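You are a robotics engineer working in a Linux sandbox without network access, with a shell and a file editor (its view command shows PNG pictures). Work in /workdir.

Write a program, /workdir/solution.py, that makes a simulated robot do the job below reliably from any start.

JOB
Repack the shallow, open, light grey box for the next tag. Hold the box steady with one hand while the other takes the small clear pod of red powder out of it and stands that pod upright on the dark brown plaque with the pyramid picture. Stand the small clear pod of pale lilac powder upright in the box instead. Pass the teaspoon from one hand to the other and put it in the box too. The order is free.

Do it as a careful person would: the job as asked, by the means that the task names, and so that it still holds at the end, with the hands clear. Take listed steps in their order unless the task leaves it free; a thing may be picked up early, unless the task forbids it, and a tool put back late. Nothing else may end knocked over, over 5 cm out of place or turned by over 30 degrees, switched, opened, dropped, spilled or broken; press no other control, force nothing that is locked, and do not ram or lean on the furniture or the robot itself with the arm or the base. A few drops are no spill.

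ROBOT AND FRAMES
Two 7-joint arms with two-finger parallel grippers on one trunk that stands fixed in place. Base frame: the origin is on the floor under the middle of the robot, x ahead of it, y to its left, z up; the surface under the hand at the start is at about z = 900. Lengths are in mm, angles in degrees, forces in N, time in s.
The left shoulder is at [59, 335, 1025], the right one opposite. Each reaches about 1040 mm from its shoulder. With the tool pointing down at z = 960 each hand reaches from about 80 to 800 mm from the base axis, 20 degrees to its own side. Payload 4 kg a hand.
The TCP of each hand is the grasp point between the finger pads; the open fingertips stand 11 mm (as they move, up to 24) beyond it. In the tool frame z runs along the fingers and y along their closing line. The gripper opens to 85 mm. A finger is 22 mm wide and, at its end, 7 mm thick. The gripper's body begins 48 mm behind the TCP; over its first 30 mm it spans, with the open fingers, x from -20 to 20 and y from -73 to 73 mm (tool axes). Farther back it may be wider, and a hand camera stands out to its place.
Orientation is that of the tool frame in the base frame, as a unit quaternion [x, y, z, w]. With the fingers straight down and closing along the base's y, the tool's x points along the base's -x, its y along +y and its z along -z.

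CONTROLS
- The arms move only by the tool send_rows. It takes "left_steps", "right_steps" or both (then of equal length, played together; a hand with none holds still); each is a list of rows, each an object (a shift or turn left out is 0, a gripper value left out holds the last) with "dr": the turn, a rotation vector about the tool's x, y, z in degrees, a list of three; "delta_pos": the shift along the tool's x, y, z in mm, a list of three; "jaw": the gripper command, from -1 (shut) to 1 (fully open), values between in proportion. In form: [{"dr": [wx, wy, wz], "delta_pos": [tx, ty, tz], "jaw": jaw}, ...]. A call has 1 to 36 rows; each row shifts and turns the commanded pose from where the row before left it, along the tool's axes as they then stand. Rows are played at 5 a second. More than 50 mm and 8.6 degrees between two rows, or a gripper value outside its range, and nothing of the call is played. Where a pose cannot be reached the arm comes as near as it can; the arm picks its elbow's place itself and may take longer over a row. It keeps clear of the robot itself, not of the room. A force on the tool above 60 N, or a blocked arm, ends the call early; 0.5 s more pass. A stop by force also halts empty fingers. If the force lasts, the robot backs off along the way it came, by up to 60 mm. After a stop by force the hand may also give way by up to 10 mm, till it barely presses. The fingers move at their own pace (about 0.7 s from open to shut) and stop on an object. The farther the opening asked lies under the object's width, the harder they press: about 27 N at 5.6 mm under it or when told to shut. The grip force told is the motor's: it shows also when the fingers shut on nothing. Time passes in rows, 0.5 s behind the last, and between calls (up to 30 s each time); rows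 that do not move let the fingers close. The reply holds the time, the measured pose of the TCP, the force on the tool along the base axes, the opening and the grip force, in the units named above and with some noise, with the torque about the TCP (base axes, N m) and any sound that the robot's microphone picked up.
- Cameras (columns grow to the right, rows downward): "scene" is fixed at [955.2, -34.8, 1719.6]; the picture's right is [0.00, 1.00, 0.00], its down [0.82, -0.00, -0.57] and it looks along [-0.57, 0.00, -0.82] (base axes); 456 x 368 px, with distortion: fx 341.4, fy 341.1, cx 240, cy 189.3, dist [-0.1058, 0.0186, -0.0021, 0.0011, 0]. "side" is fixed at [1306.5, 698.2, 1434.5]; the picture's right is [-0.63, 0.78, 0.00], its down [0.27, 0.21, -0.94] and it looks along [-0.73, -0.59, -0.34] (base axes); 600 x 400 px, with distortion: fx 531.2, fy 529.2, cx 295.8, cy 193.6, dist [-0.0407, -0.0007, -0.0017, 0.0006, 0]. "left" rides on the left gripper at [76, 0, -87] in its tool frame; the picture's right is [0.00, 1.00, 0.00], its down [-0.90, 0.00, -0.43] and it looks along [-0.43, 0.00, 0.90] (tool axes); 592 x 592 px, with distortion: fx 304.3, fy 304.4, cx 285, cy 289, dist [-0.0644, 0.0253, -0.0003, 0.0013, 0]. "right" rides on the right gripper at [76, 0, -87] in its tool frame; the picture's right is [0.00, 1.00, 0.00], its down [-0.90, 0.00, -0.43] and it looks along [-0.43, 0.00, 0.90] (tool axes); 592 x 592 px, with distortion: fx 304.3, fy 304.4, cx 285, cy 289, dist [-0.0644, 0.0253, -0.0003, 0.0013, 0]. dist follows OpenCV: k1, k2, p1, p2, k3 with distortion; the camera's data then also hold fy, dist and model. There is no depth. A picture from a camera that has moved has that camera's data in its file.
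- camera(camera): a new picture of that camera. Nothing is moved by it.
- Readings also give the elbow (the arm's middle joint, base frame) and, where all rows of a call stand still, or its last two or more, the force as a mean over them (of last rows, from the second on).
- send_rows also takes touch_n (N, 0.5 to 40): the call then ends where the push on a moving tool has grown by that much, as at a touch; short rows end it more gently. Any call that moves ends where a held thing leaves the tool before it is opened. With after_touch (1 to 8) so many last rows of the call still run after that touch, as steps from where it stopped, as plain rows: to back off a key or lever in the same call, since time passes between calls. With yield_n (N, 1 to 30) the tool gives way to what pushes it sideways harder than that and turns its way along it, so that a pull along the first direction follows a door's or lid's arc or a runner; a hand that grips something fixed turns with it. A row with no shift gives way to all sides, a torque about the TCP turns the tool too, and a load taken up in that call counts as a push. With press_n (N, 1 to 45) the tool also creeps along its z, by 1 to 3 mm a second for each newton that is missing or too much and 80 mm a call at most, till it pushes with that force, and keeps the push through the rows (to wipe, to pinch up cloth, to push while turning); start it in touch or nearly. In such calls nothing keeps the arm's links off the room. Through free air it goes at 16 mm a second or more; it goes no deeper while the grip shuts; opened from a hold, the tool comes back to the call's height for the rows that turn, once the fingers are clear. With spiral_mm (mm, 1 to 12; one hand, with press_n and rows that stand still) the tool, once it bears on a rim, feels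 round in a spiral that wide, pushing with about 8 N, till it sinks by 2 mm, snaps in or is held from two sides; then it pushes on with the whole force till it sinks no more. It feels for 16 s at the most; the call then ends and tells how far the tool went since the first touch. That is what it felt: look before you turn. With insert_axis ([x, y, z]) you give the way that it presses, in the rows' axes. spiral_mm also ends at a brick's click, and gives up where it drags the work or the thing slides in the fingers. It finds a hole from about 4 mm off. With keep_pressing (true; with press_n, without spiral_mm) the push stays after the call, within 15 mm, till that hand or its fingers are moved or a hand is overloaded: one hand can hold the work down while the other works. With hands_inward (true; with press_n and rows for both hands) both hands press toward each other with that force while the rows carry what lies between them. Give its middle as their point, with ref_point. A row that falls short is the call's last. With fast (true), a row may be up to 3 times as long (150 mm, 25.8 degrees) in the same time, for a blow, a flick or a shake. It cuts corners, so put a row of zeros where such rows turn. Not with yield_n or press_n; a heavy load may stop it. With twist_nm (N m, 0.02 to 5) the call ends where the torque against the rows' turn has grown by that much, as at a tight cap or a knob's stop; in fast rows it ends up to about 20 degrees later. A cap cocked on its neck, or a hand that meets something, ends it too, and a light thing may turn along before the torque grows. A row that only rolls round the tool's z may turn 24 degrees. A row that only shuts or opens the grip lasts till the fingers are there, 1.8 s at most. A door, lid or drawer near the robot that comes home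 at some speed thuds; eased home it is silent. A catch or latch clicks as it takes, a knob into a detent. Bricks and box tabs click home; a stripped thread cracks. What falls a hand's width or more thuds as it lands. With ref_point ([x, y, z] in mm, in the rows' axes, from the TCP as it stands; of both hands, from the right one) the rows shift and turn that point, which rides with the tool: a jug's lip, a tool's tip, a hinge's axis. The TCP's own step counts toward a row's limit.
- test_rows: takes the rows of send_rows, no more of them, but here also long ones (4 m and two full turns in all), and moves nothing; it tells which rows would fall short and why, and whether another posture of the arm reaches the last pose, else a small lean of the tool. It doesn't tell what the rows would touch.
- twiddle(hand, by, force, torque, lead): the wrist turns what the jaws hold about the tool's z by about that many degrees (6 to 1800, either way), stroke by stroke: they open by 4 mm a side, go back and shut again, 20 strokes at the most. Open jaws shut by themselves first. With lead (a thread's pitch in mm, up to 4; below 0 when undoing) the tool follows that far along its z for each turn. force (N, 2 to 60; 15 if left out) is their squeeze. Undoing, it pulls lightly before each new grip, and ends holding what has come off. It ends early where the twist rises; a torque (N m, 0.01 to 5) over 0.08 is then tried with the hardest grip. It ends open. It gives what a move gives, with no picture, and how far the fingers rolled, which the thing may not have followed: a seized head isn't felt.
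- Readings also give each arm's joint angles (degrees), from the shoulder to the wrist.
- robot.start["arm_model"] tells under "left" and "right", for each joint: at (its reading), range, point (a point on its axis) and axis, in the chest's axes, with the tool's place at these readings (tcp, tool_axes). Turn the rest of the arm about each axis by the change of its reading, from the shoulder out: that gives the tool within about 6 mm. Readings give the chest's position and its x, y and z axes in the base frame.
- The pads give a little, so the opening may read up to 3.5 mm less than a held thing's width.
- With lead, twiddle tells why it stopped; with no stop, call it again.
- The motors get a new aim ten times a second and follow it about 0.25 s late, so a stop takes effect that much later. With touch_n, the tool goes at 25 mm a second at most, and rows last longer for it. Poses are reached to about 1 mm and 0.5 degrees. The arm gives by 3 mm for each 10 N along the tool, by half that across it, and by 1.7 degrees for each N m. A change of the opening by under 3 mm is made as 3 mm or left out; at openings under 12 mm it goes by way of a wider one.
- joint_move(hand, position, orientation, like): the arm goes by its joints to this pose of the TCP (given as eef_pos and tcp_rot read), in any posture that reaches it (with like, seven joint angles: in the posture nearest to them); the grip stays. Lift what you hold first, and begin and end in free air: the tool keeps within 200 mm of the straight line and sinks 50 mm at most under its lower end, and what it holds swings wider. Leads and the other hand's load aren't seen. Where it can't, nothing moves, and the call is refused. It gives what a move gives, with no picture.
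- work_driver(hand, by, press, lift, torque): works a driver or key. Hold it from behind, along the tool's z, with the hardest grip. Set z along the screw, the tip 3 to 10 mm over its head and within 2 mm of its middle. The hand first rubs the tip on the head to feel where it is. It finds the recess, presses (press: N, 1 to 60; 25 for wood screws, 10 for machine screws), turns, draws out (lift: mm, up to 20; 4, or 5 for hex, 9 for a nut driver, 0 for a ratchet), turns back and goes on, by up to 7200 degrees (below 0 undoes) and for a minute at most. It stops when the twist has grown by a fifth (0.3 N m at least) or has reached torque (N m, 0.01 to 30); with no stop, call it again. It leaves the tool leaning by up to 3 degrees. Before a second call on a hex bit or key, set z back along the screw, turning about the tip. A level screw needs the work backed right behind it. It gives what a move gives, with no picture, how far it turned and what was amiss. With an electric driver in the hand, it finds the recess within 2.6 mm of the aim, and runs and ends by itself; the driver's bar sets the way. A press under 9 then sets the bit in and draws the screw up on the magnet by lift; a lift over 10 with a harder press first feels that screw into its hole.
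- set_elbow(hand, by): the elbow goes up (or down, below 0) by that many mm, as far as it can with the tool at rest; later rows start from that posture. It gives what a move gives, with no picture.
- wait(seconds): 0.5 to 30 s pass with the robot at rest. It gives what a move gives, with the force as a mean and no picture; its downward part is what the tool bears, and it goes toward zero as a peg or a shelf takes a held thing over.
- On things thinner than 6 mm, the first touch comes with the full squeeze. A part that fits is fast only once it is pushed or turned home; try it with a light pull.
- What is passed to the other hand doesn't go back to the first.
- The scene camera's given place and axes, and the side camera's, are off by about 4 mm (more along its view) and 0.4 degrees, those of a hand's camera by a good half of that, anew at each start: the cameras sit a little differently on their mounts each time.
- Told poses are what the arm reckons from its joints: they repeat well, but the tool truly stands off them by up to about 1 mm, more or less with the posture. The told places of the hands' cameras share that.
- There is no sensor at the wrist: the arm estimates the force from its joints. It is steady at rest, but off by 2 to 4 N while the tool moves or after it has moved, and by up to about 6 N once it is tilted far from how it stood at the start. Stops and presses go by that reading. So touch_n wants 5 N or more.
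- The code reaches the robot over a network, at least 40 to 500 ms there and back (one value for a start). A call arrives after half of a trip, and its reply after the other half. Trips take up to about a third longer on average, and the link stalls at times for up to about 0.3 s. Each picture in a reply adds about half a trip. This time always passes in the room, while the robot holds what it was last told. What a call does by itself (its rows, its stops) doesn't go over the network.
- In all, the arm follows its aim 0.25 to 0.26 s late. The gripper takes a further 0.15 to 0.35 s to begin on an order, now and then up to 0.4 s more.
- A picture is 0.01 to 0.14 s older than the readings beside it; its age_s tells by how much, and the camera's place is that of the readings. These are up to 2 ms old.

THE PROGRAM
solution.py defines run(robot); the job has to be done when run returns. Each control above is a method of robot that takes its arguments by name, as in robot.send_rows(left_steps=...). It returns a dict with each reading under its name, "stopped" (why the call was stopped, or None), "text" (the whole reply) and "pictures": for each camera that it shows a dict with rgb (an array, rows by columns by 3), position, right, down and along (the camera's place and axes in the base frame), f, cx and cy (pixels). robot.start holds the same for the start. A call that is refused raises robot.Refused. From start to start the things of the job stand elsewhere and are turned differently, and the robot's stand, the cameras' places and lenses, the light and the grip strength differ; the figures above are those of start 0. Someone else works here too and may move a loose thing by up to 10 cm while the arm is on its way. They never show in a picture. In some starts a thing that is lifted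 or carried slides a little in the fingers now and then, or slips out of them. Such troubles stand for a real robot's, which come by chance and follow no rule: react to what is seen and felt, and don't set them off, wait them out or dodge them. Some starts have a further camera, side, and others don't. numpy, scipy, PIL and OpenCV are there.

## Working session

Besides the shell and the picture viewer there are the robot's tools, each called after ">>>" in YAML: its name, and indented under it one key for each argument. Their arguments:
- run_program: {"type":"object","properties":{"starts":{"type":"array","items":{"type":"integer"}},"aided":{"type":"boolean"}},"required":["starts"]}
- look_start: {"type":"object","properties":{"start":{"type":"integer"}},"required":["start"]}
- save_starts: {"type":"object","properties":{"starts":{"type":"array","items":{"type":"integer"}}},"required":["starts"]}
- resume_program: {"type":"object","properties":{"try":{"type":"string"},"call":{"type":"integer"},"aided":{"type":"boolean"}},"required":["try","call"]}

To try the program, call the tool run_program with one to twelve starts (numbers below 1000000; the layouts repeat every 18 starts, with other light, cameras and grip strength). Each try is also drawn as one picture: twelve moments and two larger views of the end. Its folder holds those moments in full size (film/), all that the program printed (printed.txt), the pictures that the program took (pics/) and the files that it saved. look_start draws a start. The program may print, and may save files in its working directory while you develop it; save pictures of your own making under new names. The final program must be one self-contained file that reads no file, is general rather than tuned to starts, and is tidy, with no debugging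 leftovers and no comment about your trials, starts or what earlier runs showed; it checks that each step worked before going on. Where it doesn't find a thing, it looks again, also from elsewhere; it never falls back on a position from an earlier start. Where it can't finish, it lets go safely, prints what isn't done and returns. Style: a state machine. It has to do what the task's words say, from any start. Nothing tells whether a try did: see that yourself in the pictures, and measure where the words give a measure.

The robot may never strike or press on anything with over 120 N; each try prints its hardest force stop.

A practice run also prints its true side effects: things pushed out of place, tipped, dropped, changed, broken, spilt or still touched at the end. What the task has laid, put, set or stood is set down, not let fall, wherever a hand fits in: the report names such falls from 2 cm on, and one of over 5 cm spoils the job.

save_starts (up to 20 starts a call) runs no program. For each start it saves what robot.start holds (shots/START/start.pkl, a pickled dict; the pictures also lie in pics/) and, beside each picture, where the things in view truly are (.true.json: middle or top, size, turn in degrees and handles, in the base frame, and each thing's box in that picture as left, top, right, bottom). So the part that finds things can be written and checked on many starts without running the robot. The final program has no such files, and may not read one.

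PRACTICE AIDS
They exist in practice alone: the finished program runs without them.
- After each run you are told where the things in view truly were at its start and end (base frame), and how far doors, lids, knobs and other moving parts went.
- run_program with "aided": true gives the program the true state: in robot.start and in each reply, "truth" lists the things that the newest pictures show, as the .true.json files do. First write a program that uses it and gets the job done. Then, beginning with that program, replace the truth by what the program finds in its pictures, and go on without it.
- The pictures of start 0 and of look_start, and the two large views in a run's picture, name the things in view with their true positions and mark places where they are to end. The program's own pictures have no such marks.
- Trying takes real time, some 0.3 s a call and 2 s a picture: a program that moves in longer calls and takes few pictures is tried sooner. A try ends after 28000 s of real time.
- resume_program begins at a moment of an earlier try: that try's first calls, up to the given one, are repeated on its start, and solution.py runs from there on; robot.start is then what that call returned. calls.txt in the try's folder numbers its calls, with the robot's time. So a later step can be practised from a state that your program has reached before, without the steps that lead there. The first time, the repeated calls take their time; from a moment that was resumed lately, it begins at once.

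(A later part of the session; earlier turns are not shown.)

View /workdir/runs/017_start216/film.png

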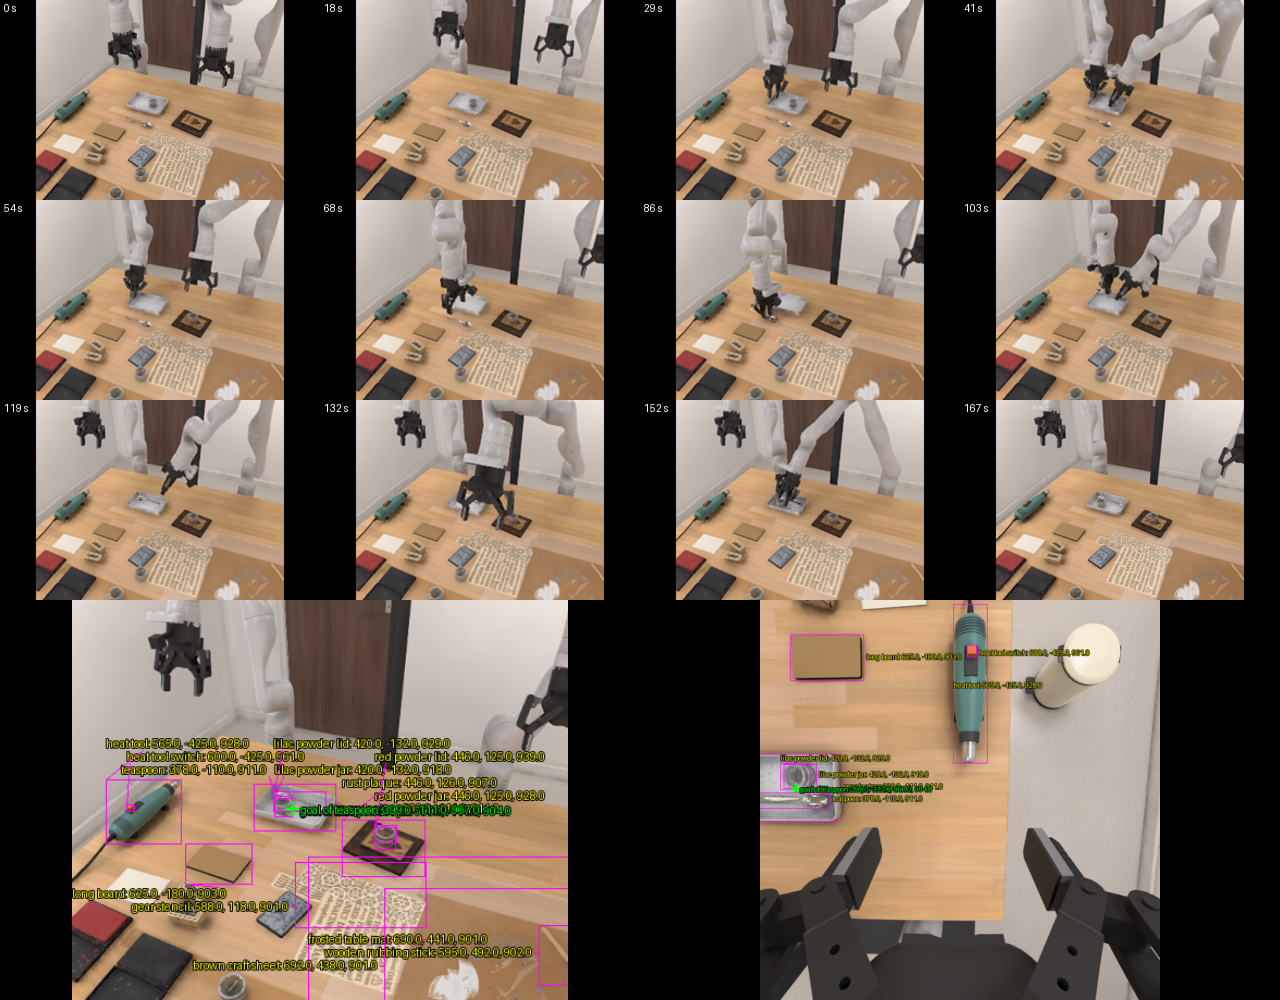

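>>> run_program:
  starts: [225,226,227,228,229,230,231,232,233]

```text
start 225: the program ran to its end; ended at 186 s after 97 calls; force stops 0; side effects: none; picture: runs/018_start225/film.png
truly, at the start (base frame, mm): powder tray middle [450.0, -110.0, 911.0], turned -90.0 degrees; red powder jar middle [450.0, -80.0, 918.0], turned -90.0 degrees; rust plaque middle [525.0, 94.0, 907.0], turned -91.0 degrees; lilac powder jar middle [815.0, 42.0, 914.0], turned 160.0 degrees; powder tray top [450.0, -110.0, 904.0], turned -90.0 degrees; teaspoon middle [367.0, -370.0, 907.0], turned 143.0 degrees; red powder lid middle [450.0, -80.0, 929.0], turned -90.0 degrees; gear stencil middle [638.0, 118.0, 901.0], its own corners [[617.0, 245.0, 902.0], [597.0, -4.0, 900.0], [659.0, -9.0, 901.0], [679.0, 240.0, 902.0]], 100% lying open; wave stencil middle [669.0, 4.0, 900.0], its own corners [[651.0, 60.0, 901.0], [647.0, -50.0, 900.0], [687.0, -51.0, 900.0], [691.0, 59.0, 901.0]], 100% lying open; long board middle [675.0, -180.0, 903.0], turned -90.0 degrees; word stencil middle [734.0, 146.0, 901.0], its own corners [[642.0, 229.0, 901.0], [649.0, 57.0, 900.0], [826.0, 64.0, 900.0], [820.0, 236.0, 901.0]], 100% lying open; heat tool switch middle [650.0, -425.0, 961.0], slid to 0.0 (shut 0.0, open 12.0); heat tool middle [615.0, -425.0, 928.0], turned -90.0 degrees; blue art tile middle [738.0, 7.0, 902.0], turned -105.0 degrees; remedy word stamp middle [770.0, -168.0, 912.0], turned -103.0 degrees; lilac powder lid middle [815.0, 42.0, 925.0], turned 160.0 degrees
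truly, at the end (base frame, mm): powder tray middle [449.0, -111.0, 911.0], turned -89.0 degrees; red powder jar middle [523.0, 94.0, 928.0], turned -91.0 degrees; rust plaque middle [525.0, 94.0, 907.0], turned -91.0 degrees; lilac powder jar middle [470.0, -132.0, 918.0], turned 160.0 degrees; powder tray top [449.0, -111.0, 904.0], turned -89.0 degrees; teaspoon middle [421.0, -110.0, 911.0], turned -90.0 degrees; heat tool switch middle [650.0, -425.0, 961.0], slid to 0.0 (shut 0.0, open 12.0); heat tool middle [615.0, -425.0, 928.0], turned -90.0 degrees; lilac powder lid middle [470.0, -132.0, 929.0], turned 160.0 degrees; wooden rubbing stick middle [645.0, 492.0, 902.0], turned -142.0 degrees; red powder lid middle [523.0, 94.0, 939.0], turned -91.0 degrees; rub-on transfer sheet middle [596.0, 689.0, 901.0], its own corners [[474.0, 729.0, 900.0], [518.0, 587.0, 901.0], [718.0, 649.0, 902.0], [675.0, 790.0, 900.0]], 100% lying open; frosted table mat middle [740.0, 441.0, 901.0], turned -90.0 degrees; brown craft sheet middle [742.0, 438.0, 901.0], its own corners [[593.0, 639.0, 901.0], [592.0, 239.0, 901.0], [891.0, 238.0, 901.0], [892.0, 638.0, 901.0]], 100% lying open; long board middle [675.0, -180.0, 903.0], turned -90.0 degrees
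truly, parts that move: heat tool switch slides from 0 (shut) to 12 (open) mm: 0 at the start, 0 to 0 on the way, 0 at the end

start 226: the program ran to its end; ended at 160 s after 93 calls; force stops 0; side effects: none; picture: runs/018_start226/film.png
truly, at the start (base frame, mm): powder tray middle [400.0, -110.0, 911.0], turned -90.0 degrees; red powder jar middle [400.0, -80.0, 918.0], turned -90.0 degrees; rust plaque middle [403.0, 189.0, 907.0], turned -71.0 degrees; lilac powder jar middle [765.0, 42.0, 914.0], turned 160.0 degrees; powder tray top [400.0, -110.0, 904.0], turned -90.0 degrees; teaspoon middle [533.0, -289.0, 907.0], turned -110.0 degrees; red powder lid middle [400.0, -80.0, 929.0], turned -90.0 degrees; long board middle [625.0, -180.0, 903.0], turned -90.0 degrees; gear stencil middle [588.0, 118.0, 901.0], its own corners [[567.0, 245.0, 902.0], [547.0, -4.0, 900.0], [609.0, -9.0, 901.0], [629.0, 240.0, 902.0]], 100% lying open; heat tool switch middle [600.0, -425.0, 961.0], slid to 0.0 (shut 0.0, open 12.0); heat tool middle [565.0, -425.0, 928.0], turned -90.0 degrees; wave stencil middle [619.0, 4.0, 900.0], its own corners [[601.0, 60.0, 901.0], [597.0, -50.0, 900.0], [637.0, -51.0, 900.0], [641.0, 59.0, 901.0]], 100% lying open; remedy word stamp middle [720.0, -168.0, 912.0], turned -103.0 degrees; blue art tile middle [688.0, 7.0, 902.0], turned -105.0 degrees; word stencil middle [684.0, 146.0, 901.0], its own corners [[592.0, 229.0, 901.0], [599.0, 57.0, 900.0], [776.0, 64.0, 900.0], [770.0, 236.0, 901.0]], 100% lying open; curious word stamp middle [770.0, -150.0, 912.0], turned -81.0 degrees
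truly, at the end (base frame, mm): powder tray middle [400.0, -112.0, 911.0], turned -90.0 degrees; red powder jar middle [401.0, 188.0, 928.0], turned -90.0 degrees; rust plaque middle [403.0, 189.0, 907.0], turned -71.0 degrees; lilac powder jar middle [423.0, -135.0, 918.0], turned 159.0 degrees; powder tray top [400.0, -112.0, 904.0], turned -90.0 degrees; teaspoon middle [372.0, -109.0, 911.0], turned -91.0 degrees; heat tool switch middle [600.0, -425.0, 961.0], slid to 0.0 (shut 0.0, open 12.0); heat tool middle [565.0, -425.0, 928.0], turned -90.0 degrees; red powder lid middle [401.0, 188.0, 939.0], turned -90.0 degrees; wooden rubbing stick middle [595.0, 492.0, 902.0], turned -142.0 degrees; lilac powder lid middle [423.0, -135.0, 929.0], turned 159.0 degrees; frosted table mat middle [690.0, 441.0, 901.0], turned -90.0 degrees; brown craft sheet middle [692.0, 438.0, 901.0], its own corners [[543.0, 639.0, 901.0], [542.0, 239.0, 901.0], [841.0, 238.0, 901.0], [842.0, 638.0, 901.0]], 100% lying open; long board middle [625.0, -180.0, 903.0], turned -90.0 degrees; rub-on transfer sheet middle [546.0, 689.0, 901.0], its own corners [[424.0, 729.0, 900.0], [468.0, 587.0, 901.0], [668.0, 649.0, 902.0], [625.0, 790.0, 900.0]], 100% lying open; gear stencil middle [588.0, 118.0, 901.0], its own corners [[567.0, 245.0, 902.0], [547.0, -4.0, 900.0], [609.0, -9.0, 901.0], [629.0, 240.0, 902.0]], 100% lying open
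truly, parts that move: heat tool switch slides from 0 (shut) to 12 (open) mm: 0 at the start, 0 to 0 on the way, 0 at the end

start 227: the program ran to its end; ended at 171 s after 99 calls; force stops 0; side effects: none; picture: runs/018_start227/film.png
truly, at the start (base frame, mm): powder tray middle [450.0, -110.0, 911.0], turned -90.0 degrees; red powder jar middle [450.0, -80.0, 918.0], turned -90.0 degrees; rust plaque middle [456.0, 305.0, 907.0], turned 18.0 degrees; lilac powder jar middle [815.0, 42.0, 914.0], turned 160.0 degrees; powder tray top [450.0, -110.0, 904.0], turned -90.0 degrees; teaspoon middle [497.0, -289.0, 907.0], turned -36.0 degrees; red powder lid middle [450.0, -80.0, 929.0], turned -90.0 degrees; gear stencil middle [638.0, 118.0, 901.0], its own corners [[617.0, 245.0, 902.0], [597.0, -4.0, 900.0], [659.0, -9.0, 901.0], [679.0, 240.0, 902.0]], 100% lying open; wave stencil middle [669.0, 4.0, 900.0], its own corners [[651.0, 60.0, 901.0], [647.0, -50.0, 900.0], [687.0, -51.0, 900.0], [691.0, 59.0, 901.0]], 100% lying open
truly, at the end (base frame, mm): powder tray middle [450.0, -112.0, 911.0], turned -90.0 degrees; red powder jar middle [457.0, 305.0, 928.0], turned -91.0 degrees; rust plaque middle [456.0, 305.0, 907.0], turned 18.0 degrees; lilac powder jar middle [471.0, -131.0, 918.0], turned 160.0 degrees; powder tray top [450.0, -112.0, 904.0], turned -90.0 degrees; teaspoon middle [424.0, -111.0, 911.0], turned -90.0 degrees; red powder lid middle [457.0, 305.0, 939.0], turned -91.0 degrees; heat tool switch middle [650.0, -425.0, 961.0], slid to 0.0 (shut 0.0, open 12.0); heat tool middle [615.0, -425.0, 928.0], turned -90.0 degrees; lilac powder lid middle [471.0, -131.0, 929.0], turned 160.0 degrees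; wooden rubbing stick middle [645.0, 492.0, 902.0], turned -142.0 degrees; rub-on transfer sheet middle [596.0, 689.0, 901.0], its own corners [[474.0, 729.0, 900.0], [518.0, 587.0, 901.0], [718.0, 649.0, 902.0], [675.0, 790.0, 900.0]], 100% lying open; frosted table mat middle [740.0, 441.0, 901.0], turned -90.0 degrees; brown craft sheet middle [742.0, 438.0, 901.0], its own corners [[593.0, 639.0, 901.0], [592.0, 239.0, 901.0], [891.0, 238.0, 901.0], [892.0, 638.0, 901.0]], 100% lying open; long board middle [675.0, -180.0, 903.0], turned -90.0 degrees
truly, parts that move: heat tool switch slides from 0 (shut) to 12 (open) mm: 0 at the start, 0 to 0 on the way, 0 at the end

start 228: the program ran to its end; ended at 145 s after 95 calls; force stops 0; side effects: none; picture: runs/018_start228/film.png
truly, at the start (base frame, mm): powder tray middle [500.0, -110.0, 911.0], turned -90.0 degrees; red powder jar middle [500.0, -80.0, 918.0], turned -90.0 degrees; rust plaque middle [510.0, 120.0, 907.0], turned -105.0 degrees; lilac powder jar middle [865.0, 42.0, 914.0], turned 160.0 degrees; powder tray top [500.0, -110.0, 904.0], turned -90.0 degrees; teaspoon middle [657.0, -306.0, 907.0], turned 93.0 degrees; red powder lid middle [500.0, -80.0, 929.0], turned -90.0 degrees; gear stencil middle [688.0, 118.0, 901.0], its own corners [[667.0, 245.0, 902.0], [647.0, -4.0, 900.0], [709.0, -9.0, 901.0], [729.0, 240.0, 902.0]], 100% lying open
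truly, at the end (base frame, mm): powder tray middle [499.0, -114.0, 911.0], turned -90.0 degrees; red powder jar middle [513.0, 120.0, 928.0], turned -90.0 degrees; rust plaque middle [510.0, 120.0, 907.0], turned -105.0 degrees; lilac powder jar middle [521.0, -132.0, 918.0], turned 160.0 degrees; powder tray top [499.0, -114.0, 904.0], turned -90.0 degrees; teaspoon middle [472.0, -112.0, 911.0], turned -92.0 degrees; heat tool middle [665.0, -425.0, 928.0], turned -90.0 degrees; heat tool switch middle [700.0, -425.0, 961.0], slid to 0.0 (shut 0.0, open 12.0); red powder lid middle [513.0, 120.0, 939.0], turned -90.0 degrees; lilac powder lid middle [521.0, -132.0, 929.0], turned 160.0 degrees; wooden rubbing stick middle [695.0, 492.0, 902.0], turned -142.0 degrees
truly, parts that move: heat tool switch slides from 0 (shut) to 12 (open) mm: 0 at the start, 0 to 0 on the way, 0 at the end

start 229: the program ran to its end; ended at 176 s after 94 calls; force stops 0; side effects: none; picture: runs/018_start229/film.png
truly, at the start (base frame, mm): powder tray middle [400.0, -160.0, 911.0], turned -90.0 degrees; red powder jar middle [400.0, -130.0, 918.0], turned -90.0 degrees; rust plaque middle [442.0, 76.0, 907.0], turned -19.0 degrees; lilac powder jar middle [765.0, -8.0, 914.0], turned 160.0 degrees; powder tray top [400.0, -160.0, 904.0], turned -90.0 degrees; teaspoon middle [392.0, -404.0, 907.0], turned 88.0 degrees; gear stencil middle [588.0, 68.0, 901.0], its own corners [[567.0, 195.0, 902.0], [547.0, -54.0, 900.0], [609.0, -59.0, 901.0], [629.0, 190.0, 902.0]], 100% lying open; red powder lid middle [400.0, -130.0, 929.0], turned -90.0 degrees; word stencil middle [684.0, 96.0, 901.0], its own corners [[592.0, 179.0, 901.0], [599.0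, 7.0, 900.0], [776.0, 14.0, 900.0], [770.0, 186.0, 901.0]], 100% lying open; wave stencil middle [619.0, -46.0, 900.0], its own corners [[601.0, 10.0, 901.0], [597.0, -100.0, 900.0], [637.0, -101.0, 900.0], [641.0, 9.0, 901.0]], 100% lying open; blue art tile middle [688.0, -43.0, 902.0], turned -105.0 degrees; wooden rubbing stick middle [595.0, 442.0, 902.0], turned -142.0 degrees; lilac powder lid middle [765.0, -8.0, 925.0], turned 160.0 degrees; brown craft sheet middle [692.0, 388.0, 901.0], its own corners [[543.0, 589.0, 901.0], [542.0, 189.0, 901.0], [841.0, 188.0, 901.0], [842.0, 588.0, 901.0]], 100% lying open; frosted table mat middle [690.0, 391.0, 901.0], turned -90.0 degrees
truly, at the end (base frame, mm): powder tray middle [401.0, -161.0, 911.0], turned -91.0 degrees; red powder jar middle [443.0, 76.0, 928.0], turned -93.0 degrees; rust plaque middle [442.0, 76.0, 907.0], turned -19.0 degrees; lilac powder jar middle [423.0, -178.0, 918.0], turned 160.0 degrees; powder tray top [401.0, -161.0, 904.0], turned -91.0 degrees; teaspoon middle [373.0, -159.0, 911.0], turned -89.0 degrees; heat tool switch middle [600.0, -475.0, 961.0], slid to 0.0 (shut 0.0, open 12.0); heat tool middle [565.0, -475.0, 928.0], turned -90.0 degrees; lilac powder lid middle [423.0, -178.0, 929.0], turned 160.0 degrees; wooden rubbing stick middle [595.0, 442.0, 902.0], turned -142.0 degrees; rub-on transfer sheet middle [546.0, 639.0, 901.0], its own corners [[424.0, 679.0, 900.0], [468.0, 537.0, 901.0], [668.0, 599.0, 902.0], [625.0, 740.0, 900.0]], 100% lying open; long board middle [625.0, -230.0, 903.0], turned -90.0 degrees; red powder lid middle [443.0, 76.0, 939.0], turned -93.0 degrees; frosted table mat middle [690.0, 391.0, 901.0], turned -90.0 degrees; brown craft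 sheet middle [692.0, 388.0, 901.0], its own corners [[543.0, 589.0, 901.0], [542.0, 189.0, 901.0], [841.0, 188.0, 901.0], [842.0, 588.0, 901.0]], 100% lying open; painted tag middle [719.0, 515.0, 903.0], turned -100.0 degrees
truly, parts that move: heat tool switch slides from 0 (shut) to 12 (open) mm: 0 at the start, 0 to 0 on the way, 0 at the end

start 230: the program ran to its end; ended at 167 s after 96 calls; force stops 0; side effects: none; picture: runs/018_start230/film.png
truly, at the start (base frame, mm): powder tray middle [450.0, -110.0, 911.0], turned -90.0 degrees; red powder jar middle [450.0, -80.0, 918.0], turned -90.0 degrees; rust plaque middle [468.0, 114.0, 907.0], turned -93.0 degrees; lilac powder jar middle [815.0, 42.0, 914.0], turned 160.0 degrees; powder tray top [450.0, -110.0, 904.0], turned -90.0 degrees; teaspoon middle [504.0, -288.0, 907.0], turned -7.0 degrees; red powder lid middle [450.0, -80.0, 929.0], turned -90.0 degrees; gear stencil middle [638.0, 118.0, 901.0], its own corners [[617.0, 245.0, 902.0], [597.0, -4.0, 900.0], [659.0, -9.0, 901.0], [679.0, 240.0, 902.0]], 100% lying open; long board middle [675.0, -180.0, 903.0], turned -90.0 degrees; heat tool middle [615.0, -425.0, 928.0], turned -90.0 degrees; heat tool switch middle [650.0, -425.0, 961.0], slid to 0.0 (shut 0.0, open 12.0); wave stencil middle [669.0, 4.0, 900.0], its own corners [[651.0, 60.0, 901.0], [647.0, -50.0, 900.0], [687.0, -51.0, 900.0], [691.0, 59.0, 901.0]], 100% lying open; word stencil middle [734.0, 146.0, 901.0], its own corners [[642.0, 229.0, 901.0], [649.0, 57.0, 900.0], [826.0, 64.0, 900.0], [820.0, 236.0, 901.0]], 100% lying open; blue art tile middle [738.0, 7.0, 902.0], turned -105.0 degrees; remedy word stamp middle [770.0, -168.0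, 912.0], turned -103.0 degrees; wooden rubbing stick middle [645.0, 492.0, 902.0], turned -142.0 degrees
truly, at the end (base frame, mm): powder tray middle [449.0, -112.0, 911.0], turned -90.0 degrees; red powder jar middle [470.0, 113.0, 928.0], turned -90.0 degrees; rust plaque middle [468.0, 114.0, 907.0], turned -93.0 degrees; lilac powder jar middle [471.0, -133.0, 918.0], turned 160.0 degrees; powder tray top [449.0, -112.0, 904.0], turned -90.0 degrees; teaspoon middle [423.0, -109.0, 911.0], turned -90.0 degrees; heat tool switch middle [650.0, -425.0, 961.0], slid to 0.0 (shut 0.0, open 12.0); heat tool middle [615.0, -425.0, 928.0], turned -90.0 degrees; lilac powder lid middle [471.0, -133.0, 929.0], turned 160.0 degrees; red powder lid middle [469.0, 113.0, 939.0], turned -90.0 degrees; wooden rubbing stick middle [645.0, 492.0, 902.0], turned -142.0 degrees; rub-on transfer sheet middle [596.0, 689.0, 901.0], its own corners [[474.0, 729.0, 900.0], [518.0, 587.0, 901.0], [718.0, 649.0, 902.0], [675.0, 790.0, 900.0]], 100% lying open; frosted table mat middle [740.0, 441.0, 901.0], turned -90.0 degrees; brown craft sheet middle [742.0, 438.0, 901.0], its own corners [[593.0, 639.0, 901.0], [592.0, 239.0, 901.0], [891.0, 238.0, 901.0], [892.0, 638.0, 901.0]], 100% lying open; long board middle [675.0, -180.0, 903.0], turned -90.0 degrees
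truly, parts that move: heat tool switch slides from 0 (shut) to 12 (open) mm: 0 at the start, 0 to 0 on the way, 0 at the end

start 231: the program ran to its end; ended at 180 s after 97 calls; force stops 0; side effects: none; picture: runs/018_start231/film.png
truly, at the start (base frame, mm): powder tray middle [500.0, -60.0, 911.0], turned -90.0 degrees; red powder jar middle [500.0, -30.0, 918.0], turned -90.0 degrees; rust plaque middle [517.0, 248.0, 907.0], turned -172.0 degrees; lilac powder jar middle [865.0, 92.0, 914.0], turned 160.0 degrees; powder tray top [500.0, -60.0, 904.0], turned -90.0 degrees; teaspoon middle [431.0, -286.0, 907.0], turned -150.0 degrees; red powder lid middle [500.0, -30.0, 929.0], turned -90.0 degrees; gear stencil middle [688.0, 168.0, 901.0], its own corners [[667.0, 295.0, 902.0], [647.0, 46.0, 900.0], [709.0, 41.0, 901.0], [729.0, 290.0, 902.0]], 100% lying open; wave stencil middle [719.0, 54.0, 900.0], its own corners [[701.0, 110.0, 901.0], [697.0, 0.0, 900.0], [737.0, -1.0, 900.0], [741.0, 109.0, 901.0]], 100% lying open; word stencil middle [784.0, 196.0, 901.0], its own corners [[692.0, 279.0, 901.0], [699.0, 107.0, 900.0], [876.0, 114.0, 900.0], [870.0, 286.0, 901.0]], 100% lying open; blue art tile middle [788.0, 57.0, 902.0], turned -105.0 degrees
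truly, at the end (base frame, mm): powder tray middle [500.0, -64.0, 911.0], turned -90.0 degrees; red powder jar middle [519.0, 247.0, 928.0], turned -89.0 degrees; rust plaque middle [517.0, 248.0, 907.0], turned -172.0 degrees; lilac powder jar middle [521.0, -84.0, 918.0], turned 157.0 degrees; powder tray top [500.0, -64.0, 904.0], turned -90.0 degrees; teaspoon middle [471.0, -63.0, 911.0], turned -90.0 degrees; red powder lid middle [519.0, 247.0, 939.0], turned -89.0 degrees; heat tool middle [665.0, -375.0, 928.0], turned -90.0 degrees; heat tool switch middle [700.0, -375.0, 961.0], slid to 0.0 (shut 0.0, open 12.0); lilac powder lid middle [521.0, -84.0, 929.0], turned 157.0 degrees; wooden rubbing stick middle [695.0, 542.0, 902.0], turned -142.0 degrees
truly, parts that move: heat tool switch slides from 0 (shut) to 12 (open) mm: 0 at the start, 0 to 0 on the way, 0 at the end

start 232: the program ran to its end; ended at 171 s after 110 calls; force stops 0; side effects: none; picture: runs/018_start232/film.png
truly, at the start (base frame, mm): powder tray middle [450.0, -110.0, 911.0], turned -90.0 degrees; red powder jar middle [450.0, -80.0, 918.0], turned -90.0 degrees; rust plaque middle [492.0, 133.0, 907.0], turned -47.0 degrees; lilac powder jar middle [815.0, 42.0, 914.0], turned 160.0 degrees; powder tray top [450.0, -110.0, 904.0], turned -90.0 degrees; teaspoon middle [448.0, -433.0, 907.0], turned 97.0 degrees; red powder lid middle [450.0, -80.0, 929.0], turned -90.0 degrees; long board middle [675.0, -180.0, 903.0], turned -90.0 degrees; heat tool switch middle [650.0, -425.0, 961.0], slid to 0.0 (shut 0.0, open 12.0); heat tool middle [615.0, -425.0, 928.0], turned -90.0 degrees; gear stencil middle [638.0, 118.0, 901.0], its own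 corners [[617.0, 245.0, 902.0], [597.0, -4.0, 900.0], [659.0, -9.0, 901.0], [679.0, 240.0, 902.0]], 100% lying open; wave stencil middle [669.0, 4.0, 900.0], its own corners [[651.0, 60.0, 901.0], [647.0, -50.0, 900.0], [687.0, -51.0, 900.0], [691.0, 59.0, 901.0]], 100% lying open; remedy word stamp middle [770.0, -168.0, 912.0], turned -103.0 degrees
truly, at the end (base frame, mm): powder tray middle [449.0, -112.0, 911.0], turned -90.0 degrees; red powder jar middle [495.0, 135.0, 928.0], turned -91.0 degrees; rust plaque middle [492.0, 133.0, 907.0], turned -47.0 degrees; lilac powder jar middle [470.0, -129.0, 918.0], turned 160.0 degrees; powder tray top [449.0, -112.0, 904.0], turned -90.0 degrees; teaspoon middle [421.0, -111.0, 911.0], turned -90.0 degrees; heat tool switch middle [650.0, -425.0, 961.0], slid to 0.0 (shut 0.0, open 12.0); heat tool middle [615.0, -425.0, 928.0], turned -90.0 degrees; red powder lid middle [495.0, 135.0, 939.0], turned -91.0 degrees; lilac powder lid middle [470.0, -129.0, 929.0], turned 160.0 degrees; wooden rubbing stick middle [645.0, 492.0, 902.0], turned -142.0 degrees; rub-on transfer sheet middle [596.0, 689.0, 901.0], its own corners [[474.0, 729.0, 900.0], [518.0, 587.0, 901.0], [718.0, 649.0, 902.0], [675.0, 790.0, 900.0]], 100% lying open; frosted table mat middle [740.0, 441.0, 901.0], turned -90.0 degrees; brown craft sheet middle [742.0, 438.0, 901.0], its own corners [[593.0, 639.0, 901.0], [592.0, 239.0, 901.0], [891.0, 238.0, 901.0], [892.0, 638.0, 901.0]], 100% lying open; long board middle [675.0, -180.0, 903.0], turned -90.0 degrees
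truly, parts that move: heat tool switch slides from 0 (shut) to 12 (open) mm: 0 at the start, 0 to 0 on the way, 0 at the end
TAKE_SPOON: stopped in row 5 (right hand): the held thing left the tool; the commanded pose is now the measured one

start 233: the program ran to its end; ended at 143 s after 95 calls; force stops 0; side effects: none; picture: runs/018_start233/film.png
truly, at the start (base frame, mm): powder tray middle [450.0, -110.0, 911.0], turned -90.0 degrees; red powder jar middle [450.0, -80.0, 918.0], turned -90.0 degrees; rust plaque middle [457.0, 298.0, 907.0], turned -33.0 degrees; lilac powder jar middle [815.0, 42.0, 914.0], turned 160.0 degrees; powder tray top [450.0, -110.0, 904.0], turned -90.0 degrees; teaspoon middle [411.0, -289.0, 907.0], turned -68.0 degrees; red powder lid middle [450.0, -80.0, 929.0], turned -90.0 degrees; long board middle [675.0, -180.0, 903.0], turned -90.0 degrees; heat tool switch middle [650.0, -425.0, 961.0], slid to 0.0 (shut 0.0, open 12.0); heat tool middle [615.0, -425.0, 928.0], turned -90.0 degrees; gear stencil middle [638.0, 118.0, 901.0], its own corners [[617.0, 245.0, 902.0], [597.0, -4.0, 900.0], [659.0, -9.0, 901.0], [679.0, 240.0, 902.0]], 100% lying open; wave stencil middle [669.0, 4.0, 900.0], its own corners [[651.0, 60.0, 901.0], [647.0, -50.0, 900.0], [687.0, -51.0, 900.0], [691.0, 59.0, 901.0]], 100% lying open; remedy word stamp middle [770.0, -168.0, 912.0], turned -103.0 degrees
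truly, at the end (base frame, mm): powder tray middle [450.0, -115.0, 911.0], turned -90.0 degrees; red powder jar middle [456.0, 298.0, 928.0], turned -91.0 degrees; rust plaque middle [457.0, 298.0, 907.0], turned -33.0 degrees; lilac powder jar middle [473.0, -139.0, 918.0], turned 160.0 degrees; powder tray top [450.0, -115.0, 904.0], turned -90.0 degrees; teaspoon middle [424.0, -113.0, 911.0], turned -91.0 degrees; red powder lid middle [456.0, 298.0, 939.0], turned -91.0 degrees; heat tool switch middle [650.0, -425.0, 961.0], slid to 0.0 (shut 0.0, open 12.0); heat tool middle [615.0, -425.0, 928.0], turned -90.0 degrees; lilac powder lid middle [473.0, -139.0, 929.0], turned 160.0 degrees; wooden rubbing stick middle [645.0, 492.0, 902.0], turned -142.0 degrees; rub-on transfer sheet middle [596.0, 689.0, 901.0], its own corners [[474.0, 729.0, 900.0], [518.0, 587.0, 901.0], [718.0, 649.0, 902.0], [675.0, 790.0, 900.0]], 100% lying open; frosted table mat middle [740.0, 441.0, 901.0], turned -90.0 degrees; brown craft sheet middle [742.0, 438.0, 901.0], its own corners [[593.0, 639.0, 901.0], [592.0, 239.0, 901.0], [891.0, 238.0, 901.0], [892.0, 638.0, 901.0]], 100% lying open; long board middle [675.0, -180.0, 903.0], turned -90.0 degrees
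truly, parts that move: heat tool switch slides from 0 (shut) to 12 (open) mm: 0 at the start, 0 to 0 on the way, 0 at the end
```

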